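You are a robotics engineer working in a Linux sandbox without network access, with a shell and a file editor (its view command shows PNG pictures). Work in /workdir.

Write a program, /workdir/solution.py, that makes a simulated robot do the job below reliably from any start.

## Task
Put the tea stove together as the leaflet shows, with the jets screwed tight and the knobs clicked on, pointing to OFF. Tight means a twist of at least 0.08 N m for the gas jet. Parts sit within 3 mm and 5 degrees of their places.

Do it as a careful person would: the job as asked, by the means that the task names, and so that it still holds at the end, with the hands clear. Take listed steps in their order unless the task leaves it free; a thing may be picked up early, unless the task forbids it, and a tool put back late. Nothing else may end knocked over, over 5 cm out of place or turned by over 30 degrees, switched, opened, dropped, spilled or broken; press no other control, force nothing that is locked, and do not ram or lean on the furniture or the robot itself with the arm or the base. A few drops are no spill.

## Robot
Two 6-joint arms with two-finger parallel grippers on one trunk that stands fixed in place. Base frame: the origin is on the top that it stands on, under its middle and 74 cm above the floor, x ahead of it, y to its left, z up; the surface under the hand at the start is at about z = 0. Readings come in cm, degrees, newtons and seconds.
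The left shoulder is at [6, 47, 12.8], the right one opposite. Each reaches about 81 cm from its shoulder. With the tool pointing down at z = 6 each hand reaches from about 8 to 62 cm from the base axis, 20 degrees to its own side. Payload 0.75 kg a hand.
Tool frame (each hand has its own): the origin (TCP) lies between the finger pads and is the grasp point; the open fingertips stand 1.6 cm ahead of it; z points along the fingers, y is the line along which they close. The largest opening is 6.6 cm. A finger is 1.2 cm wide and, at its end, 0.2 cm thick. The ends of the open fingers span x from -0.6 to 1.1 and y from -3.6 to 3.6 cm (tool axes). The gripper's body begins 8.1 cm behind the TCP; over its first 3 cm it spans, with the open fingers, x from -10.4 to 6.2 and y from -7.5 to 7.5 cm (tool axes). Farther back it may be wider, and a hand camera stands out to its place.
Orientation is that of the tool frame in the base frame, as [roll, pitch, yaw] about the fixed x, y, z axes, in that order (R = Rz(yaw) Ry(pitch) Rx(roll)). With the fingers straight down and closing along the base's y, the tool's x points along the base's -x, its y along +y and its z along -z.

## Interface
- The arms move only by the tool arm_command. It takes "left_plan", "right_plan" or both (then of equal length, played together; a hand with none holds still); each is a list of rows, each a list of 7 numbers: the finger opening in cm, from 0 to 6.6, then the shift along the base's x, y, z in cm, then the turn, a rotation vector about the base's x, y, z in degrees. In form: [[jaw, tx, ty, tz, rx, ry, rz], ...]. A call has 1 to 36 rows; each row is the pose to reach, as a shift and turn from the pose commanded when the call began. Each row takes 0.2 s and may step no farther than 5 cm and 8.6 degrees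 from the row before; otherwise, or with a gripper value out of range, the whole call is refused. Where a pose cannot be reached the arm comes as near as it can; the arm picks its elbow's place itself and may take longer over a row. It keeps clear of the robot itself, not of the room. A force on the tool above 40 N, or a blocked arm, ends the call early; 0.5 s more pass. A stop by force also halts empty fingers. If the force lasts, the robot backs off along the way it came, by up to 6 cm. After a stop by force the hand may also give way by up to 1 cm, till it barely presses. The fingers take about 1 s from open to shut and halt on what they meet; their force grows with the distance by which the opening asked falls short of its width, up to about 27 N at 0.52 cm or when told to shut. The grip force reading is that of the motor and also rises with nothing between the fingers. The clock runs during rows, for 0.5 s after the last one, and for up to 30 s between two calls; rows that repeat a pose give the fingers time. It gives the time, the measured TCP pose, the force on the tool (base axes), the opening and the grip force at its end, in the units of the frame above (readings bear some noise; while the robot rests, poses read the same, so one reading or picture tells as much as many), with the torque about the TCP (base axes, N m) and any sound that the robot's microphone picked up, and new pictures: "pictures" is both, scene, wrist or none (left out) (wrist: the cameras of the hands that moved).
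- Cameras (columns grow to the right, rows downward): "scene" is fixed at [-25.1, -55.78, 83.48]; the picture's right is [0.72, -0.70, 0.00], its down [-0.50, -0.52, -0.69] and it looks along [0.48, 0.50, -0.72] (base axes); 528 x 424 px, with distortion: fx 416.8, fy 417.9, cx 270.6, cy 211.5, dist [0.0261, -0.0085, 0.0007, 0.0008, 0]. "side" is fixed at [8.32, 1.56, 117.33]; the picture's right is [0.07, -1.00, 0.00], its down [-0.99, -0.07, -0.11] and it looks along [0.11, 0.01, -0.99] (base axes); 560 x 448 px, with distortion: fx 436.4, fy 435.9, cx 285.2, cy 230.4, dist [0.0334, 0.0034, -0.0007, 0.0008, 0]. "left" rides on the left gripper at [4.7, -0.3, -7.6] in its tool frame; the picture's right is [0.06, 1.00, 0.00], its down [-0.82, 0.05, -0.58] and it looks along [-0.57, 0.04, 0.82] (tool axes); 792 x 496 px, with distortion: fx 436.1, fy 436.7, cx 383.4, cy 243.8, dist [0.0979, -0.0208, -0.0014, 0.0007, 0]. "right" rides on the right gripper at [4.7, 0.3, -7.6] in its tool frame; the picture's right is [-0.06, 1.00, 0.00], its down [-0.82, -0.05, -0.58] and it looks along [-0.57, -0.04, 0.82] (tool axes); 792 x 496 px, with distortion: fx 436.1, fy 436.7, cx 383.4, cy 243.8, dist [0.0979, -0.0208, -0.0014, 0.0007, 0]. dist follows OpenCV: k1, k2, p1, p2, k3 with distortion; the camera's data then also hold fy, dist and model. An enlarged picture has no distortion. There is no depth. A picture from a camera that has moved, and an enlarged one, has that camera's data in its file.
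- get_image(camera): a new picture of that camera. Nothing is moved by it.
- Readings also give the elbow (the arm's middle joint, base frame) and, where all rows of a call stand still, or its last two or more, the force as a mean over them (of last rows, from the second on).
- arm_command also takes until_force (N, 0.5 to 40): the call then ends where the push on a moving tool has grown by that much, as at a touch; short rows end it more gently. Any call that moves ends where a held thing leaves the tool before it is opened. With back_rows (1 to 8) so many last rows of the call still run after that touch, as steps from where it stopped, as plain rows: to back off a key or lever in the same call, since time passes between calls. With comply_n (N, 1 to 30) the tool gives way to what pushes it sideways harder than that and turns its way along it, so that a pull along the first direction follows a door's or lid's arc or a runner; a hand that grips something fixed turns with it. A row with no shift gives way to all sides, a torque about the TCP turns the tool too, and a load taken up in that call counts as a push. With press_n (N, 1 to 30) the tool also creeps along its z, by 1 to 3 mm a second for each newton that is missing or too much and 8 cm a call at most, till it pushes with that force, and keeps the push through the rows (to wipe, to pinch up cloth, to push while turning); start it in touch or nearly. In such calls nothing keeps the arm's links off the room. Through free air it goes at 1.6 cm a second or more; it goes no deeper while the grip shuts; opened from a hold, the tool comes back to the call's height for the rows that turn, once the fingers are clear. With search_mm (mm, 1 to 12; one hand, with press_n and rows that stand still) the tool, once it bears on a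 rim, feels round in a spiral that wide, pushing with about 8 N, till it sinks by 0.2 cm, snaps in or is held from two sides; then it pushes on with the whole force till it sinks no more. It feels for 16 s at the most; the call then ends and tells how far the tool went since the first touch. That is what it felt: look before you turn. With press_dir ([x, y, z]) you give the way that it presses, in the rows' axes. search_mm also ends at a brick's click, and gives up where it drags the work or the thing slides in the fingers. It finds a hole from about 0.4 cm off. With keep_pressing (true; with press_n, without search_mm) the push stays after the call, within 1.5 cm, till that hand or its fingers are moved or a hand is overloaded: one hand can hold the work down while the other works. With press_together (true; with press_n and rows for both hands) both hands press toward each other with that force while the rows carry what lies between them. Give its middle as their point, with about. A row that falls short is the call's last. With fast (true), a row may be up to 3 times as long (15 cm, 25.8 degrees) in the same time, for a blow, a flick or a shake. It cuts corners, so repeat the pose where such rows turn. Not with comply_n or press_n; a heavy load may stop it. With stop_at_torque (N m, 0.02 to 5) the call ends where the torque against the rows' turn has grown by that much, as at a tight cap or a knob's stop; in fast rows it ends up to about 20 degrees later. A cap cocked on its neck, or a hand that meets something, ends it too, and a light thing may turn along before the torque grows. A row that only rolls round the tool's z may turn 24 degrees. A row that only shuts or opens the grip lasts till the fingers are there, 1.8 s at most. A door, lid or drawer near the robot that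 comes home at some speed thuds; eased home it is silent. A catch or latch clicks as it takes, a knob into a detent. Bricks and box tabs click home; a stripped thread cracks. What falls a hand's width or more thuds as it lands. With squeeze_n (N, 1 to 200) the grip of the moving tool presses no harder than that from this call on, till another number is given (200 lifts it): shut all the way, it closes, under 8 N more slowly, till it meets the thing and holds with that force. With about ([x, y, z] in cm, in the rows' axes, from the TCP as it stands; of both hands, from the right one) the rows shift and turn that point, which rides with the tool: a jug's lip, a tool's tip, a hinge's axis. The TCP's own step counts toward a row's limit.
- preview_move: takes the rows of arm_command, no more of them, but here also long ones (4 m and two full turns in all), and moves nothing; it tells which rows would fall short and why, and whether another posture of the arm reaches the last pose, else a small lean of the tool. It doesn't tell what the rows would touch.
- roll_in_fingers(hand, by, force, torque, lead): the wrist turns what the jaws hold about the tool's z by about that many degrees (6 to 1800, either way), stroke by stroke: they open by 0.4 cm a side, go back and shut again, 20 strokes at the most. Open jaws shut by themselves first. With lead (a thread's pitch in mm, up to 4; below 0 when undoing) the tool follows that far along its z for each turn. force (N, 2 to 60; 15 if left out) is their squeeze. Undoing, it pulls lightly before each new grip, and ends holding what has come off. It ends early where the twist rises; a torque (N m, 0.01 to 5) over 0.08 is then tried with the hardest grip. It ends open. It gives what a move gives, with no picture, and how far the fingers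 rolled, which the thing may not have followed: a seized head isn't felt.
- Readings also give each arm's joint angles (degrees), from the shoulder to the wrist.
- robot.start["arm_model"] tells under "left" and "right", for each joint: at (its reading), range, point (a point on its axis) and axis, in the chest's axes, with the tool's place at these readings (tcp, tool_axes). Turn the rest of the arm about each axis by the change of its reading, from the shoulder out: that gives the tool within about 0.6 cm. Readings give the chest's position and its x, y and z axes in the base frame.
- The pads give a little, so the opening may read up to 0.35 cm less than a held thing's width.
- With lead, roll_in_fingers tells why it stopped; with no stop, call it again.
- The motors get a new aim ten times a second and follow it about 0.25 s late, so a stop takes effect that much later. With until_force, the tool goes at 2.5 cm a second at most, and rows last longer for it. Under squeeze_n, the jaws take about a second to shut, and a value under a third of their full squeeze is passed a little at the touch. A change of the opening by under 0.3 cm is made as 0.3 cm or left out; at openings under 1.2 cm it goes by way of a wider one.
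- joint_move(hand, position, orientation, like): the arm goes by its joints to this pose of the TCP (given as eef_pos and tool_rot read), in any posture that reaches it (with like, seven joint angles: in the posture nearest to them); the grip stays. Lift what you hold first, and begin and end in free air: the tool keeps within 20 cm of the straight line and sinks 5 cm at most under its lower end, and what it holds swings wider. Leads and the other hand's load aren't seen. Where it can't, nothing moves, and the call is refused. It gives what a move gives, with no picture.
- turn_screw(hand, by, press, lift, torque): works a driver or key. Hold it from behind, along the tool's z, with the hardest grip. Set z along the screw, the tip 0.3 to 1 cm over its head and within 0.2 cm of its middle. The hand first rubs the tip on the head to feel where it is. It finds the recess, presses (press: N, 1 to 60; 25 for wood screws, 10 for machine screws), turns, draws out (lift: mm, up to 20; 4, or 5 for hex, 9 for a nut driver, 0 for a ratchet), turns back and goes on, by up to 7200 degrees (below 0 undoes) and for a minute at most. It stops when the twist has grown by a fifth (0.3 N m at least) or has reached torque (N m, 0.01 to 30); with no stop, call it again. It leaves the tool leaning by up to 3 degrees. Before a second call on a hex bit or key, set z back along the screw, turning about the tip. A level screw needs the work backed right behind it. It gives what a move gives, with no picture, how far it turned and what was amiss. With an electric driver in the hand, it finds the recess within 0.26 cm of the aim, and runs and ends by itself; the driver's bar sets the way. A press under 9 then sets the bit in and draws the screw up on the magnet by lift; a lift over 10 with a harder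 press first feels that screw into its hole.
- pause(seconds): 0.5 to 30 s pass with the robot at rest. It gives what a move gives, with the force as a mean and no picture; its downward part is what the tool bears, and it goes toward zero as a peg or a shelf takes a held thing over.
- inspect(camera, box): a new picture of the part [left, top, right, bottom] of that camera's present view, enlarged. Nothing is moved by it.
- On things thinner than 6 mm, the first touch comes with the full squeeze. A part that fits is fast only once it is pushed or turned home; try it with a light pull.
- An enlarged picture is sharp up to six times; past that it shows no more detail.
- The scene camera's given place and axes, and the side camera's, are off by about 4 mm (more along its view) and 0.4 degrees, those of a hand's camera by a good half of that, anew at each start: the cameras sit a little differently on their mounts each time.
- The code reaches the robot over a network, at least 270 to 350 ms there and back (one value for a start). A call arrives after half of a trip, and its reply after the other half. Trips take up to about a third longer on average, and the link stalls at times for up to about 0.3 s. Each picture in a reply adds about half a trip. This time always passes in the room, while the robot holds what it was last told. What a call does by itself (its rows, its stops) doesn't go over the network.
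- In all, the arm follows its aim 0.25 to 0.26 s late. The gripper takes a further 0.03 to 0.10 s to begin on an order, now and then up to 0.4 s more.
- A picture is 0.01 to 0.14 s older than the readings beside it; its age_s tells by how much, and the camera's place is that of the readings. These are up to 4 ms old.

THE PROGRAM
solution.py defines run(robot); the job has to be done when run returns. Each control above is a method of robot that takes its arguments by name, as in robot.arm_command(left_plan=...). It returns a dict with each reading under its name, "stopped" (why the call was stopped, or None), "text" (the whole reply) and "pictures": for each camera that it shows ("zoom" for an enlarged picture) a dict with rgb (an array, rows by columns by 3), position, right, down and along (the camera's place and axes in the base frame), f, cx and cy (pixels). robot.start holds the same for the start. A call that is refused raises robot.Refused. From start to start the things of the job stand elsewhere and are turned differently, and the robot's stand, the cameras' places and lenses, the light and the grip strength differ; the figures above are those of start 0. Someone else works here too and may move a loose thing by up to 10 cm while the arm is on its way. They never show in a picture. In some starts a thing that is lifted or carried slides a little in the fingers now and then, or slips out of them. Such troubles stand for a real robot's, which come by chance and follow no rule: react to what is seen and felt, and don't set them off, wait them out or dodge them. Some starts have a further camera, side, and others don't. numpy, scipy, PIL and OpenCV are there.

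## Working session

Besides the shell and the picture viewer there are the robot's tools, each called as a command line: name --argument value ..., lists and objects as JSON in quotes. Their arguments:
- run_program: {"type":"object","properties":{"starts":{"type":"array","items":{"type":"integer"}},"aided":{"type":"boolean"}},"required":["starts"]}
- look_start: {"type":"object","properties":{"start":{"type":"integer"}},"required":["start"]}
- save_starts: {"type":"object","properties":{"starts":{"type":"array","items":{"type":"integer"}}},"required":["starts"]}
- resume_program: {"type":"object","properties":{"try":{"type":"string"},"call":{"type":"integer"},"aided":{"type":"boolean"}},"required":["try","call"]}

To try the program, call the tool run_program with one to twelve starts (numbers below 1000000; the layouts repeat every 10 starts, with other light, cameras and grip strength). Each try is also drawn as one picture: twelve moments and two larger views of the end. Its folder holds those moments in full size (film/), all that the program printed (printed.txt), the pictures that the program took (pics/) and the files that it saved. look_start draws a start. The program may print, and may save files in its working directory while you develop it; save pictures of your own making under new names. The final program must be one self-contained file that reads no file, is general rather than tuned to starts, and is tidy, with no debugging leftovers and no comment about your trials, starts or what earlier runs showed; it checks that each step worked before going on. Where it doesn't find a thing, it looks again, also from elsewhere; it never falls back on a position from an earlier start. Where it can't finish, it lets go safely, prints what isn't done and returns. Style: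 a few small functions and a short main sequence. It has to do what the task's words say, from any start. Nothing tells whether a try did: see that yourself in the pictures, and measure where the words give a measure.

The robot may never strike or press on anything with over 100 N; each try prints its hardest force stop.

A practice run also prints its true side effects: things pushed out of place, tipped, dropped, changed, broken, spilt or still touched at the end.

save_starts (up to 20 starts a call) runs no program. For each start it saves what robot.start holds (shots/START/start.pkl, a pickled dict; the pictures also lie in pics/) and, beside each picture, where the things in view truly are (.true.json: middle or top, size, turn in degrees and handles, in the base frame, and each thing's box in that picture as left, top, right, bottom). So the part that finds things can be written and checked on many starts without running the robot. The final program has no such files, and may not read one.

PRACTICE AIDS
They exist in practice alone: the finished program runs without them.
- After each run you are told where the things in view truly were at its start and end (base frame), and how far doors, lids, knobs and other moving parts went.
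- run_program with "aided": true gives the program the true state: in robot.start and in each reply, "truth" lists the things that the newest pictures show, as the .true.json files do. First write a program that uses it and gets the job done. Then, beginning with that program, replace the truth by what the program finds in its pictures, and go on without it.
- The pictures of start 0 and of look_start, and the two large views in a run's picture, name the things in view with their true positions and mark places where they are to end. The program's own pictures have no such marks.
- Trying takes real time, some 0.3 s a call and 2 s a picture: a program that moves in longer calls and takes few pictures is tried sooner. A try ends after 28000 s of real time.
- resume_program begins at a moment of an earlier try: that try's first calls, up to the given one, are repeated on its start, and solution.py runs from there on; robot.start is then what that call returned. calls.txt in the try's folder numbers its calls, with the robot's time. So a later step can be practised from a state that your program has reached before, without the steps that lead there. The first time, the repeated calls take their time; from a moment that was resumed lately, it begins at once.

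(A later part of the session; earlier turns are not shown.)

```bash
cd /workdir && cat src/30_vision.py src/40_arm.py src/50_calib.py
```

```text
# ---------------------------------------------------------------- pictures

class View:
    """A picture with its camera, and a mask of what is hidden behind other things."""

    def __init__(self, picture, camera=None):
        self.rgb = cv2.GaussianBlur(picture["rgb"].astype(np.float32), (0, 0), .8)
        self.camera = given_camera(picture) if camera is None else camera
        self.focal = np.array([picture["f"], picture.get("fy", picture["f"])])
        self.centre = np.array([picture["cx"], picture["cy"]])
        self.lens = picture.get("dist", np.zeros(5))
        self.hidden = np.zeros(self.rgb.shape[:2], np.uint8)

    def rays(self, points):
        local = moved(inv(self.camera), points)
        return local[..., :2] / np.maximum(local[..., 2:], .5)

    def pixels(self, points):
        x, y = np.moveaxis(self.rays(points), -1, 0)
        k1, k2, p1, p2, _ = self.lens
        r2 = np.minimum(x * x + y * y, 2)
        gain = 1 + r2 * (k1 + k2 * r2)
        bend = np.stack([2 * p1 * x * y + p2 * (r2 + 2 * x * x), p1 * (r2 + 2 * y * y) + 2 * p2 * x * y], -1)
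        return (np.stack([x * gain, y * gain], -1) + np.clip(bend, -.02, .02)) * self.focal + self.centre

    def covered(self, pixels, mask):
        """Which pixels lie in the mask or outside the picture."""
        u, v = np.moveaxis(np.rint(pixels).astype(int), -1, 0)
        rows, columns = mask.shape
        outside = (u < 3) | (v < 3) | (u > columns - 4) | (v > rows - 4)
        return outside | (mask[np.clip(v, 0, rows - 1), np.clip(u, 0, columns - 1)] > 0)

    def outline(self, points, spacing):
        """Evenly spaced points round the outline of a convex piece, and the outline's direction."""
        rays = self.rays(points).astype(np.float32)
        order = cv2.convexHull(rays, returnPoints=False)[:, 0]
        after = np.roll(order, -1)
        lengths = norm(rays[after] - rays[order], axis=1) * self.focal[0] + 1e-9
        ends = np.cumsum(lengths)
        count = int(np.clip(ends[-1] / spacing, 10, 500))
        marks = (np.arange(count) + .5) / count * ends[-1]
        k = np.searchsorted(ends, marks)
        sides = points[after[k]] - points[order[k]]
        return points[after[k]] - sides * ((ends[k] - marks) / lengths[k])[:, None], sides

    def paint(self, mask, points, margin=0):
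        rays = self.rays(points).astype(np.float32)
        hull = points[cv2.convexHull(rays, returnPoints=False)[:, 0]]
        dense = np.linspace(hull, np.roll(hull, -1, 0), 1 if len(points) > 30 else 12, False, axis=1)
        polygon = np.rint(np.clip(self.pixels(dense.reshape(-1, 3)), -2e4, 2e4)).astype(np.int32)
        cv2.fillPoly(mask, [polygon], 1)
        if margin:
            cv2.polylines(mask, [polygon], True, 1, 2 * margin)

    def hide(self, shape, frame, margin=4):
        for points, _, solid in shape:
            if solid:
                self.paint(self.hidden, moved(frame, points), margin)
        return self

    def edge_points(self, shape, frame, spacing=6):
        """Where a shape's edges should show: points, pixels, outward normals and contrasts."""
        body = np.zeros_like(self.hidden)
        found = []
        for points, contrast, solid in shape:
            points = moved(frame, points)
            if solid:
                self.paint(body, points)
            rim, sides = self.outline(points, spacing)
            found.append(np.c_[rim, sides, np.tile([*CONTRASTS[contrast], solid], (len(rim), 1))])
        rim, sides, contrasts, solid = np.split(np.vstack(found), [3, 6, 9], axis=1)
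        pixels = self.pixels(rim)
        along = self.pixels(rim + 1e-3 * sides) - pixels
        normals = along[:, ::-1] * (1, -1) / (norm(along, axis=1, keepdims=True) + 1e-12)
        inner = (solid[:, 0] > 0) & self.covered(pixels + 2.5 * normals, body)
        keep = ~inner & ~self.covered(pixels, self.hidden) & (moved(inv(self.camera), rim)[:, 2] > 1)
        return rim[keep], pixels[keep], normals[keep], contrasts[keep]

    def sample(self, pixels):
        return cv2.remap(self.rgb, pixels.astype(np.float32), None, cv2.INTER_LINEAR,
                         borderMode=cv2.BORDER_REPLICATE)

    def nearest_edges(self, pixels, normals, contrasts, reach):
        """For each edge point, the best fitting edge along its normal, and a weight for it."""
        steps = np.arange(-reach - 1.5, reach + 1.6, .5)
        lines = pixels[:, None] + normals[:, None] * steps[:, None]
        sideways = 1.5 * normals[:, None, ::-1] * (1, -1)
        profile = (self.sample(lines - sideways) + self.sample(lines) + self.sample(lines + sideways)) / 3
        drop = profile[:, :-4] - profile[:, 4:]
        strength = np.where(contrasts.any(axis=1)[:, None], np.einsum("nsc,nc->ns", drop, contrasts),
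                            norm(drop, axis=2) / 1.7)
        before, here, after, steps = strength[:, :-2], strength[:, 1:-1], strength[:, 2:], steps[3:-3]
        score = ((here >= before) & (here > after)) * np.sqrt(np.maximum(here, 0)) * np.exp(-.5 * (steps / reach) ** 2)
        best = np.arange(len(pixels)), score.argmax(axis=1)
        curve = np.minimum((before - 2 * here + after)[best], -1e-6)
        offsets = steps[best[1]] + .25 * np.clip((before - after)[best] / curve, -1, 1)
        return pixels + normals * offsets[:, None], np.clip((here[best] - 2) / 5, 0, 1) * (score[best] > 0)

    def from_above(self, middle, reach, cell):
        """The square of a level plane round middle, redrawn as a view from far above."""
        steps = np.arange(-reach, reach + cell / 2, cell)
        grid = np.dstack([*np.meshgrid(steps, -steps), np.zeros((len(steps),) * 2)]) + middle
        pixels = self.pixels(grid)
        picture = {"rgb": self.sample(pixels), "f": 1e3 / cell, "cx": reach / cell, "cy": reach / cell}
        view = View(picture, pose(np.add(middle, (0, 0, 1e3)), (180, 0, 0)))
        view.hidden[self.covered(pixels, self.hidden) | ((grid - self.camera[:3, 3]) @ self.camera[:3, 2] < 1)] = 1
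        return view, grid


def given_camera(picture):
    axes = np.array([picture["right"], picture["down"], picture["along"]]).T
    return pose(picture["position"], Rotation.from_matrix(axes).as_rotvec(degrees=True))


class Fit:
    """The pose near a guess at which a shape's outline lies on the edges in the views.

    spread says how far it may shift and turn, in the axes of pivot (by default its own);
    reaches say how far to look for edges, in pixels, round by round.
    quality is the share of the outline that was found, and weight the inverse covariance.
    """

    def __init__(self, views, shape, guess, spread, reaches=(12, 8, 5, 3, 2), pivot=None):
        pivot = guess if pivot is None else pivot
        prior = np.diag(1 / np.maximum(spread, 1e-4) ** 2)
        self.pose, self.quality, self.count, self.weight = guess, 0.0, 0, prior
        change = np.zeros(6)

        def placed(values):
            return pivot @ pose(values[:3], values[3:]) @ inv(pivot) @ guess

        def misses(values):
            frame = placed(values)
            return np.concatenate([((view.pixels(moved(frame, rim)) - edges) * normals).sum(axis=1)
                                   for view, rim, normals, edges, _ in matches])

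        for reach in reaches:
            matches = []
            for view in views:
                rim, pixels, normals, contrasts = view.edge_points(shape, self.pose)
                if len(rim):
                    matches.append((view, moved(inv(self.pose), rim), normals,
                                    *view.nearest_edges(pixels, normals, contrasts, reach)))
            if not matches:
                self.quality = 0.0
                return
            trust = np.concatenate([match[-1] for match in matches])
            miss = misses(change)
            slope = np.array([misses(change + 1e-3 * axis) - miss for axis in np.eye(6)]).T * 1e3
            for scale in np.maximum(np.array([.7, .4, .3, .2, .2]) * reach, .8):
                weights = trust / (1 + (miss / scale) ** 2) ** 2 / scale ** 2
                self.weight = slope.T @ (slope * weights[:, None]) + prior
                step = -np.linalg.solve(self.weight, slope.T @ (weights * miss) + prior @ change)
                change, miss = change + step, miss + slope @ step
            self.pose, self.count = placed(change), len(miss)
            self.quality = float(np.mean(trust * (abs(miss) < 1.5)))


def slid(view, shape, guess, reach):
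    """The guess after the sideways shift, up to reach pixels, that best lays it on the edges."""
    _, pixels, normals, contrasts = view.edge_points(shape, guess, 9)
    blur = np.clip(reach / 25, 1.2, 2.5)
    smooth = cv2.GaussianBlur(view.rgb, (0, 0), blur)
    slopes = np.stack([cv2.Scharr(smooth, -1, 1, 0), cv2.Scharr(smooth, -1, 0, 1)], 2) / 32
    slopes[cv2.dilate(view.hidden, np.ones((7, 7))) > 0] = 0
    size = 2 * reach + 1
    score = np.zeros((size, size), np.float32)
    for contrast in np.unique(contrasts, axis=0):
        field = slopes @ contrast.astype(np.float32) if contrast.any() else slopes.mean(axis=3)
        field = field / (norm(field, axis=2, keepdims=True) + 3 / blur)
        field = np.pad(field, ((reach, reach), (reach, reach), (0, 0)))
        these = (contrasts == contrast).all(axis=1)
        for (u, v), normal in zip(np.rint(pixels[these]).astype(int), normals[these].astype(np.float32)):
            match = -field[v:v + size, u:u + size] @ normal
            score += (np.maximum(match, 0) if contrast.any() else abs(match)) ** 3
    if not score.any():
        return guess
    down, right = np.array(np.unravel_index(score.argmax(), score.shape)) - reach
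    depth = (guess[:3, 3] - view.camera[:3, 3]) @ view.camera[:3, 2]
    return shifted(guess, view.camera[:3, :2] @ (np.array([right, down]) / view.focal * depth))


def peaks(score, grid, floor, apart):
    """The places of a score map's local maxima above floor, best first."""
    top = (score >= cv2.dilate(score, np.ones((apart, apart)))) & (score > floor)
    return grid[top][np.argsort(-score[top])]


def ring_mean(image, seen, inner, outer, cell):
    """Mean of a map over the seen part of a ring round each cell, and the share that is seen."""
    n = int(outer / cell) + 1
    radius = np.hypot(*np.mgrid[-n:n + 1, -n:n + 1]) * cell
    kernel = ((radius >= inner) & (radius <= outer)).astype(np.float32)
    kernel /= kernel.sum()
    share = cv2.filter2D(seen.astype(np.float32), -1, kernel)
    return cv2.filter2D(image * seen, -1, kernel) / np.maximum(share, 1e-3), share


def find_stove(view):
    """The best fit of the stove in a view."""
    above, _ = view.from_above((38, 0, TOP + .3), 45, .25)
    fits = []
    for yaw in sorted(range(-24, 25, 4), key=abs):
        guess = slid(above, STOVE, flat(38, 0, 0, yaw), 100)
        fits.append(Fit([view], STOVE, guess, (2, 2, .5, .4, .4, 4), (6, 4, 3, 2, 2)))
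        if fits[-1].quality > .7:
            break
    return max(fits, key=lambda fit: fit.quality * min(fit.count, 100))


# ---------------------------------------------------------------- arms

class Arm:
    """One arm. Poses going in and out are true ones: the readings, corrected by calibration."""

    JOINTS = [0, 1, 3, 4, 5, 6]
    ERROR_SPREAD = np.array([4] * 6 + [.25] * 3 + [.3] * 3 + [1] * 3 + [1] * 3)

    def __init__(self, robot, name):
        self.robot, self.name, self.side = robot, name, 1 if name == "left" else -1
        start, model = robot.start, robot.start["arm_model"][name]
        self.home, self.limits, points, axes = (np.array(model[key], float)[self.JOINTS]
                                                for key in ("at", "range", "point", "axis"))
        self.points, self.axes = points + start["chest position"], axes / norm(axes, axis=1, keepdims=True)
        self.home_tool = pose(np.add(model["tcp"], start["chest position"]),
                              Rotation.from_matrix(np.array(model["tool_axes"]).T).as_rotvec(degrees=True))
        self.shoulder = self.points[1]
        self.errors, self.sightings, self.mount = np.zeros(18), [], np.eye(4)
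        self.read(start)
        self.mount = inv(self.chain(self.joints)[0]) @ given_camera(start["pictures"][name])
        self.jaw = self.opening
        self.aim, self.way = self.joints.copy(), np.zeros(6)

    def chain(self, joints):
        """The tool's pose as the motors reckon it, its Jacobian, and where the joints are."""
        frame, axes, points = np.eye(4), [], []
        for axis, point, angle in zip(self.axes, self.points, joints - self.home):
            axes.append(frame[:3, :3] @ axis)
            points.append(moved(frame, point))
            turn = pose(turn=axis * angle)
            turn[:3, 3] = point - turn[:3, :3] @ point
            frame = frame @ turn
        tool = frame @ self.home_tool
        return tool, np.c_[np.radians(np.cross(axes, tool[:3, 3] - np.array(points))), axes].T, points

    def solve(self, tool, joints):
        """The joints near the given ones that reach a pose, and by how much they miss it."""
        for _ in range(30):
            reached, jacobian, _ = self.chain(joints)
            miss = gap(reached, tool)
            if norm(miss) < 2e-3:
                break
            step = np.linalg.solve(jacobian.T @ jacobian + 1e-4 * np.eye(6), jacobian.T @ miss)
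            joints = joints + step * min(1, 25 / (abs(step).max() + 1e-9))
        return joints, norm(miss)

    def true_poses(self, joints, errors=None):
        """Tool and camera, given the errors of joint zeros, camera mount and base."""
        e = self.errors if errors is None else errors
        tool = pose(e[12:15], e[15:]) @ self.chain(joints + e[:6])[0]
        return tool, tool @ self.mount @ pose(e[6:9], e[9:12])

    def joints_for(self, tool, near):
        joints, miss = self.solve(inv(pose(self.errors[12:15], self.errors[15:])) @ tool, near + self.errors[:6])
        return joints - self.errors[:6], miss

    def read(self, reply):
        turn = Rotation.from_euler("xyz", reply[self.name + "_tool_rot"], degrees=True).as_rotvec(degrees=True)
        rough = np.array(reply[self.name + "_joint angles"], float)[self.JOINTS]
        joints, miss = self.solve(pose(reply[self.name + "_eef_pos"], turn), rough)
        self.joints = joints if miss < .01 and abs(joints - rough).max() < 1.5 else rough
        self.tool, self.camera = self.true_poses(self.joints)
        self.opening, self.force = reply[self.name + "_width"], np.array(reply[self.name + "_wrist_force"])
        self.reply = reply

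    def play(self, joints):
        """How far each joint's aim swings, against friction, before the joint turns back."""
        return np.array([.4, 1.4, .9, .6, .5, .5])

    def send(self, aims, rest=0, **options):
        """One call that leads the motors' aims through these joint angles."""
        start = self.chain(self.aim)[0]
        rows = [[float(self.jaw), *map(float, gap(start, self.chain(aim)[0]))] for aim in aims]
        self.read(self.robot.arm_command(**{self.name + "_plan": rows + rows[-1:] * rest}, **options))
        self.aim = aims[-1]
        if self.reply["stopped"]:
            self.aim, self.way = self.joints.copy(), np.zeros(6)
        return not self.reply["stopped"]

    def follow(self, tools, **options):
        """Go through these poses, one a row, taking up each joint's play where it turns back."""
        joints, aims = self.joints, []
        middle = self.aim - self.joints - self.way * self.play(joints) / 2
        for tool in tools:
            before, (joints, _) = joints, self.joints_for(tool, joints)
            self.way = np.where(abs(joints - before) > .04, np.sign(joints - before), self.way)
            aims.append(joints + middle + self.way * self.play(joints) / 2)
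        for first in range(0, len(aims), 22):
            if not self.send(aims[first:first + 22], **options):
                return False
        return True

    def line(self, goal, pace=1.5, **options):
        step = gap(self.tool, goal)
        count = int(max(norm(step[:3]) / pace, norm(step[3:]) / 4)) + 1
        return self.follow([shifted(self.tool, step * k / count) for k in range(1, count + 1)], **options)

    def polar(self, tool):
        """Bearing and distance from the shoulder, height, yaw against the bearing, and lean."""
        out = tool[:2, 3] - self.shoulder[:2]
        yaw = heading(tool[:2, 1]) - 90
        lean = turn_of(inv(hand_pose((0, 0, 0), yaw)) @ tool)
        return np.r_[heading(out), norm(out), tool[2, 3], wrapped(yaw - heading(out)), lean]

    def from_polar(self, values):
        bearing, distance, height, yaw = values[:4]
        place = self.shoulder[:2] + distance * flat(0, 0, 0, bearing)[:2, 0]
        return hand_pose((*place, height), bearing + yaw) @ pose(turn=values[4:])

    def swing(self, goal, **options):
        """Go round the shoulder to a pose, easing in and out."""
        start, end = self.polar(self.tool), self.polar(goal)
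        change = end - start
        length = norm([np.radians(change[0]) * max(start[1], end[1]), change[1], change[2]])
        turn = max(abs(change[0] + change[3]), abs(change[3])) + norm(change[4:])
        count = int(max(length / 2.4, turn / 4.8)) + 2
        ease = np.cumsum(np.minimum(1, np.minimum(np.arange(count) + 1, count - np.arange(count)) / 3))
        return self.follow([self.from_polar(start + change * share) for share in ease / ease[-1]], **options)

    def reaches(self, tool):
        """The joints for a pose, or None if it is out of reach or near a joint's limit."""
        bearing, distance, _, yaw = self.polar(tool)[:4]
        wrist = moved(tool, (0, 0, -20)) - self.shoulder
        if norm(wrist) > 59.8 or norm(wrist[:2]) < 13:
            return None
        guess = np.array([-self.side * bearing, distance - 35, 135 - 1.2 * distance, 0, 80, self.side * yaw])
        joints, miss = self.joints_for(tool, guess)
        inside = (joints > self.limits[:, 0] + 6).all() and (joints < self.limits[:, 1] - 6).all()
        return joints if miss < .01 and inside and joints[4] > 12 else None

    def park(self):
        self.swing(shifted(self.tool, np.r_[0, 0, max(0, 24 - self.tool[2, 3])]))
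        self.swing(hand_pose(self.shoulder + (21, 0, 17), 0))

    def viewpoint(self, target, yaw, lean, distance):
        """A pose that has the target in the camera's clear view, drawn in until it is reachable."""
        out = np.r_[target[:2] - self.shoulder[:2], 0]
        tool = hand_pose((0, 0, 0), heading(out) + yaw, lean)
        tool[:3, 3] = target - moved(tool, moved(self.mount, np.array([0, -.27, 1]) * distance))
        for _ in range(20):
            if self.reaches(tool) is not None:
                return tool
            back = tool[:2, 3] - self.shoulder[:2]
            tool = shifted(tool, np.r_[back / norm(back) * (1.5 if norm(back) < 30 else -1.5), 0])
        return None

    def look(self, rest=1):
        self.send([self.aim], rest=rest, pictures="wrist")
        view = View(self.reply["pictures"][self.name], self.camera)
        return view.hide([(finger(side, self.opening), "", True) for side in (1, -1)], self.tool, 8)

    def learn(self, stove, fit):
        """Refit the arm's errors, given one more fit of the stove made about the tool's pose."""
        camera = stove @ inv(fit.pose) @ self.camera
        spread = 4 * inv(fit.weight) + np.diag([.04] * 3 + [.08] * 3) ** 2
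        self.sightings.append((self.joints, camera, np.linalg.cholesky(inv(spread)).T))

        def misses(errors):
            rows = [errors / self.ERROR_SPREAD]
            for joints, seen, whiten in self.sightings:
                tool, expected = self.true_poses(joints, errors)
                off = inv(tool) @ seen @ inv(expected) @ tool
                rows.append(whiten @ np.r_[off[:3, 3], turn_of(off)])
            return np.concatenate(rows)

        self.errors = least_squares(misses, self.errors, loss="soft_l1", f_scale=2, x_scale=self.ERROR_SPREAD,
                                    diff_step=None, ftol=1e-4).x
        self.read(self.reply)


def sight_stove(arm, view, stove, doubt):
    """Fit the stove in a hand's view; doubt is how many degrees the hand may be off."""
    spread = np.array([.3] * 3 + [1] * 3) * doubt
    if doubt < 1:
        return Fit([view], STOVE, stove, spread, (8, 5, 3, 2), arm.tool)
    fits = []
    for turn in (0, 3, -3, 6, -6):
        guess = slid(view, STOVE, shifted(stove, np.r_[0, 0, 0, 0, 0, turn]), 70)
        fits.append(Fit([view], STOVE, guess, spread, (20, 14, 9, 6, 4, 3, 2), arm.tool))
        if fits[-1].quality > .8:
            break
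    return max(fits, key=lambda fit: fit.quality)


def calibrate(arm, stove):
    """Learn the arm's errors from views of the stove in many postures."""
    for side, yaw, lean, distance in ((3, 0, 0, 33), (3, 70, 0, 28), (3, 0, 35, 42), (7, -70, 0, 28), (7, -50, 25, 24),
                                      (7, 0, -15, 25), (7, 50, 25, 24), (9, 0, 0, 18)):
        goal = arm.viewpoint(moved(stove, (0, side * arm.side, TOP)), yaw, lean, distance)
        if goal is not None and arm.swing(goal):
            fit = sight_stove(arm, arm.look(), stove, 5 if len(arm.sightings) < 3 else 1.5)
            if fit.quality > .65 and fit.count > 100:
                arm.learn(stove, fit)
    if len(arm.sightings) < 5:
        raise Trouble(f"the {arm.name} hand cannot see the stove well enough")
```

```bash
cd /workdir && cat dev/devtools.py dev/hooks0.py dev/e3.py dev/ba.py mont.py
```

```text
import pickle, json, glob, sys, os
def loadpic(path):
    path = path[:-4] if path.endswith('.png') else path
    c = {k: (np.array(v) if isinstance(v, list) else v) for k, v in json.load(open(path + '.json')).items()}
    c['rgb'] = cv2.imread(path + '.png')[:, :, ::-1].copy()
    return c
def draw(view, items, sc=1, mask=True, crop=None):
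    im = cv2.resize(np.clip(view.rgb[:, :, ::-1], 0, 255).astype(np.uint8), None, fx=sc, fy=sc, interpolation=cv2.INTER_CUBIC).copy()
    if mask:
        for c in cv2.findContours(view.hidden, cv2.RETR_LIST, cv2.CHAIN_APPROX_SIMPLE)[0]:
            cv2.polylines(im, [(c * sc).astype(np.int32)], True, (255, 200, 0), 1)
    for shape, frame in items:
        rim, px, n, con = view.edge_points(shape, frame)
        if not len(rim): continue
        e, w = view.nearest_edges(px, n, con, 2)
        for p, ee, ww in zip(px, e, w):
            q = ((p + .5) * sc - .5) * 16
            cv2.circle(im, (int(q[0]), int(q[1])), 18, (0, 255, 0) if ww > .4 and norm(ee - p) < 1.5 else (255, 0, 255), -1, cv2.LINE_AA, 4)
    return im
np.set_printoptions(precision=2, suppress=True, linewidth=200)
LOG = []
_learn = Arm.learn
def learn(self, stove, fit):
    before = gap(stove, fit.pose)
    _learn(self, stove, fit)
    j, seen, w = self.sightings[-1]
    print(self.name, 'q%.2f n%d' % (fit.quality, fit.count), 'before', before, 'after', gap(self.camera, seen))
Arm.learn = learn
_send = Arm.send
def send(self, aims, rest=0, **o):
    ok = _send(self, aims, rest, **o)
    r = self.reply
    LOG.append(dict(arm=self.name, aim=self.aim.copy(), joints=self.joints.copy(), tool=self.tool, camera=self.camera, errors=self.errors.copy(), mount=self.mount, tag=TAG[0], r=r))
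    if r['stopped']: print('STOPPED', self.name, r['stopped'])
    return ok
Arm.send = send
TAG = ['']
def run(robot):
    arms = [Arm(robot, n) for n in ('left', 'right')]
    for a in arms: a.park()
    pics = {c: robot.get_image(camera=c)['pictures'][c] for c in ('side', 'scene')}
    fit = max((find_stove(View(p)) for p in pics.values()), key=lambda f: f.quality)
    stove = flat(*fit.pose[:2, 3], 0, heading(fit.pose[:, 0]))
    for a in arms:
        TAG[0] = 'cal'
        calibrate(a, stove)
        print(a.errors)
        for r, z in ((52, 14), (38, 14), (22, 14)):
            TAG[0] = 'go'
            a.swing(a.from_polar(np.array([-a.side * 35, r, z, 0, 0, 0, 0])))
            c = a.aim.copy(); TAG[0] = 'play%d' % r; es = []
            for sg in (-1, 1, -1, 1):
                a.send([a.aim + (c + sg * np.array([1.2, 2, -2, 1.5, 1.2, 1.5]) - a.aim) * k / 6 for k in range(1, 7)])
                es.append((a.aim - a.joints) * np.sign([1.2, 2, -2, 1.5, 1.2, 1.5]))
            print(r, 'play', es[1] - es[0], es[3] - es[2])
        TAG[0] = 'survey'
        for b, r in ((-80, 40), (-80, 22), (-45, 22), (-45, 42), (-10, 42), (-10, 22), (25, 22)):
            a.swing(a.from_polar(np.array([a.side * b, r, 30, 0, 0, 0, 0]))); a.look()
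        a.park()
    pickle.dump(dict(log=LOG, stove=stove, pics=pics, start=robot.start, sight={a.name: a.sightings for a in arms}), open('log.pkl', 'wb'))
def bundle(items, make, g, free, spread, rounds=(8,6,4,3,3,2,2), gprior=10, verbose=True):
    """items: list of [views, pose, pivot]; make(g,item_index)->shape"""
    g=dict(g)
    for reach in rounds:
        A=np.eye(len(free))*gprior; b=np.zeros(len(free)); keep=[]; qs=[]
        for n,it in enumerate(items):
            views,T,pivot=it[:3]; pivot=T if pivot is None else pivot
            sh=make(g,n); shs=[make({**g,k:g[k]+1e-3},n) for k in free]
            R=[];W=[];Jp=[];Jg=[]
            for v in views:
                z=max(1,v.focal[0]/900)
                rim,px,nn,con=v.edge_points(sh,T)
                if not len(rim): continue
                e,w=v.nearest_edges(px,nn,con,int(reach*z)); r=((px-e)*nn).sum(1); loc=moved(inv(T),rim)
                # express each rim point on its two nearest-fitting vertices
                V=np.vstack([p[0] for p in sh]); ids=[]; off=0; segs=[]
                for p,_,_ in sh:
                    o=cv2.convexHull(v.rays(moved(T,p)).astype(np.float32),returnPoints=False)[:,0]+off; segs.append(np.c_[o,np.roll(o,-1)]); off+=len(p)
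                segs=np.vstack(segs); a=V[segs[:,0]]; d=V[segs[:,1]]-a
                t=np.clip(((loc[:,None]-a)*d).sum(2)/((d*d).sum(1)+1e-12),0,1); k=norm(a+d*t[...,None]-loc[:,None],axis=2).argmin(1); t=t[np.arange(len(k)),k][:,None]
                def at(s,TT):
                    VV=np.vstack([p[0] for p in s]); P=VV[segs[k,0]]*(1-t)+VV[segs[k,1]]*t
                    return ((v.pixels(moved(TT,P))-e)*nn).sum(1)
                r=at(sh,T); sg=max(.7,reach/3)*z
                R.append(r); W.append(w/(1+(r/sg)**2)**2/sg**2); qs.append((w*(abs(r)<1.5*z)).mean())
                Jg.append(np.array([at(s,T)-r for s in shs]).T*1e3)
                Jp.append(np.array([at(sh,pivot@pose(1e-3*x[:3],1e-3*x[3:])@inv(pivot)@T)-r for x in np.eye(6)]).T*1e3)
            r=np.concatenate(R);w=np.concatenate(W);Jp=np.vstack(Jp);Jg=np.vstack(Jg)
            U=inv(Jp.T@(Jp*w[:,None])+np.diag(1/np.array(spread,float)**2)); X=Jg.T@(Jp*w[:,None]); bp=Jp.T@(w*r)
            A+=Jg.T@(Jg*w[:,None])-X@U@X.T; b+=Jg.T@(w*r)-X@U@bp; keep.append((U,X,bp,pivot))
        dg=-np.linalg.solve(A,b)
        for k,d in zip(free,dg): g[k]+=d
        for it,(U,X,bp,pivot) in zip(items,keep):
            x=-U@(bp+X.T@dg); it[1]=pivot@pose(x[:3],x[3:])@inv(pivot)@it[1]
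    if verbose: print({k:round(float(x),3) for k,x in g.items()},'q %.2f'%np.mean(qs))
    return g
import sys,cv2,numpy as np
def mont(files,out,cols=3,w=None,label=True):
    ims=[]
    for f in files:
        im=cv2.imread(f) if isinstance(f,str) else f
        if w: im=cv2.resize(im,(w,int(im.shape[0]*w/im.shape[1])),interpolation=cv2.INTER_AREA)
        if label and isinstance(f,str): cv2.putText(im,f.split('/')[-1][:-4],(4,14),0,0.5,(0,255,255),1)
        ims.append(im)
    H=max(i.shape[0] for i in ims);W=max(i.shape[1] for i in ims)
    rows=(len(ims)+cols-1)//cols
    o=np.zeros((rows*H,cols*W,3),np.uint8)
    for k,i in enumerate(ims):
        o[k//cols*H:k//cols*H+i.shape[0],k%cols*W:k%cols*W+i.shape[1]]=i
    cv2.imwrite(out,o)
if __name__=='__main__':
    mont(sys.argv[4:],sys.argv[1],int(sys.argv[2]),int(sys.argv[3]) or None)
```

View /workdir/start0/pics/000_scene.png

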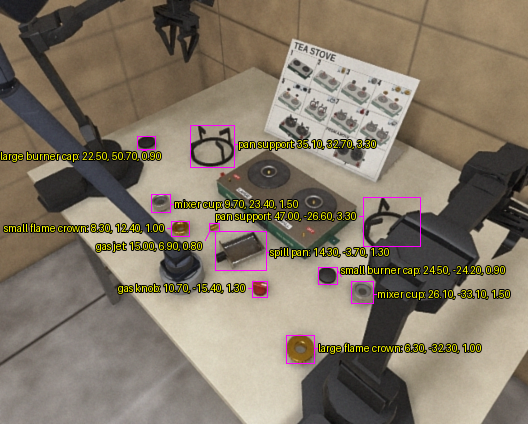

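```bash
cd /workdir && ls runs/003_start1/pics runs/007_start3 runs/007_start3/pics | head -150; cat shots/0/pics/*side*.true.json | head -c 3000
```

```text
runs/003_start1/pics:
000_left.json
000_left.png
000_right.json
000_right.png
000_scene.json
000_scene.png
000_side.json
000_side.png
001_zoom.json
001_zoom.png
002_zoom.json
002_zoom.png
003_zoom.json
003_zoom.png
004_zoom.json
004_zoom.png
005_zoom.json
005_zoom.png
006_zoom.json
006_zoom.png
007_zoom.json
007_zoom.png
008_zoom.json
008_zoom.png
009_zoom.json
009_zoom.png
010_zoom.json
010_zoom.png
011_zoom.json
011_zoom.png
012_zoom.json
012_zoom.png
014_zoom.json
014_zoom.png
015_zoom.json
015_zoom.png
016_zoom.json
016_zoom.png
017_zoom.json
017_zoom.png
018_zoom.json
018_zoom.png
019_zoom.json
019_zoom.png
020_zoom.json
020_zoom.png
021_zoom.json
021_zoom.png
022_zoom.json
022_zoom.png
023_zoom.json
023_zoom.png
024_zoom.json
024_zoom.png
025_zoom.json
025_zoom.png
027_zoom.json
027_zoom.png
028_zoom.json
028_zoom.png
029_zoom.json
029_zoom.png
030_zoom.json
030_zoom.png
031_zoom.json
031_zoom.png
032_zoom.json
032_zoom.png
033_zoom.json
033_zoom.png
034_zoom.json
034_zoom.png

runs/007_start3:
calls.txt
film
film.png
log.pkl
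pics
printed.txt
solution.py

runs/007_start3/pics:
000_left.json
000_left.png
000_right.json
000_right.png
000_scene.json
000_scene.png
000_side.json
000_side.png
008_side.json
008_side.png
009_scene.json
009_scene.png
013_left.json
013_left.png
016_left.json
016_left.png
020_left.json
020_left.png
024_left.json
024_left.png
027_left.json
027_left.png
030_left.json
030_left.png
033_left.json
033_left.png
036_left.json
036_left.png
059_left.json
059_left.png
061_left.json
061_left.png
064_left.json
064_left.png
066_left.json
066_left.png
069_left.json
069_left.png
071_left.json
071_left.png
074_left.json
074_left.png
079_right.json
079_right.png
081_right.json
081_right.png
085_right.json
085_right.png
089_right.json
089_right.png
091_right.json
091_right.png
094_right.json
094_right.png
097_right.json
097_right.png
100_right.json
100_right.png
120_right.json
120_right.png
122_right.json
122_right.png
124_right.json
124_right.png
127_right.json
127_right.png
{"time_s": 0.0, "things": [{"name": "pan support", "centre": [35.1, 32.7, 3.3], "size": [13.8, 13.8, 6.6], "yaw": -142.0, "tilt": 0, "foot_top_z": [0.0, 6.6], "box": [144, 140, 203, 197]}, {"name": "mixer cup", "centre": [9.7, 23.4, 1.5], "size": [4.5, 4.5, 3.0], "yaw": 100.0, "tilt": 0, "foot_top_z": [0.0, 3.0], "box": [192, 258, 210, 276]}, {"name": "large flame crown", "centre": [6.3, -32.3, 1.0], "size": [5.6, 5.6, 2.0], "yaw": 170.0, "tilt": 0, "foot_top_z": [0.0, 2.0], "box": [401, 284, 425, 306]}, {"name": "large burner cap", "centre": [22.5, 50.7, 0.9], "size": [5.6, 5.6, 1.8], "yaw": 11.0, "tilt": 0, "foot_top_z": [0.0, 1.8], "box": [93, 201, 115, 223]}, {"name": "pan support", "centre": [47.0, -26.6, 3.3], "size": [13.8, 13.8, 6.6], "yaw": 16.0, "tilt": 0, "foot_top_z": [0.0, 6.6], "box": [371, 114, 427, 170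]}, {"name": "mixer cup", "centre": [26.1, -33.1, 1.5], "size": [4.5, 4.5, 3.0], "yaw": 5.0, "tilt": 0, "foot_top_z": [0.0, 3.0], "box": [410, 211, 429, 230]}, {"name": "small flame crown", "centre": [8.3, 12.4, 1.0], "size": [4.3, 4.3, 2.0], "yaw": -176.0, "tilt": 0, "foot_top_z": [0.0, 2.0], "box": [234, 266, 252, 285]}, {"name": "small burner cap", "centre": [24.5, -24.2, 0.9], "size": [4.3, 4.3, 1.8], "yaw": -174.0, "tilt": 0, "foot_top_z": [0.0, 1.8], "box": [376, 216, 393, 233]}, {"name": "spill pan", "centre": [14.3, -3.7, 1.3], "size": [8.0, 12.0, 2.6], "yaw": -106.0, "tilt": 0, "foot_top_z": [0.0, 2.6], "box": [287, 231, 325, 279]}, {"name": "gas jet", "centre": [15.0, 6.9, 0.8], "size": [1.6, 1.6, 2.3], "yaw": 169.0, "tilt": 90, "foot_top_z": [0.0, 1.6], "box": [262, 247, 270, 256]}, {"name": "gas knob", "centre": [28.8, 19.2, 1.3], "size": [3.3, 3.4, 2.6], "yaw": 160.0, "tilt": 0, "foot_top_z": [0.0, 2.6], "box": [217, 191, 230, 204]}, {"name": "gas jet", "centre": [33.1, -32.5, 0.8], "size": [1.6, 1.6, 2.3], "yaw": -31.0, "tilt": 90, "foot_top_z": [0.0, 1.6], "box": [412, 190, 421, 199]}, {"name": "gas knob", "centre": [10.7, -15.4, 1.3], "size": [3.3, 3.4, 2.6], "yaw": -150.0, "tilt": 0, "foot_top_z": [0.0, 2.6], "box": [342, 267, 356, 280]}]}
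```

```bash
cd /workdir && python3 mont.py v/m.png 6 330 runs/003_start1/pics/0{14,15,16,17,18,19,20,21,22,23,24,25,27,28,29,30,31,32,33,34}_zoom.png && python3 mont.py v/m2.png 4 480 runs/003_start1/pics/0{01,02,03,04,05,06,07,08,09,10,11,12}_zoom.png
```

```text
(no output)
```

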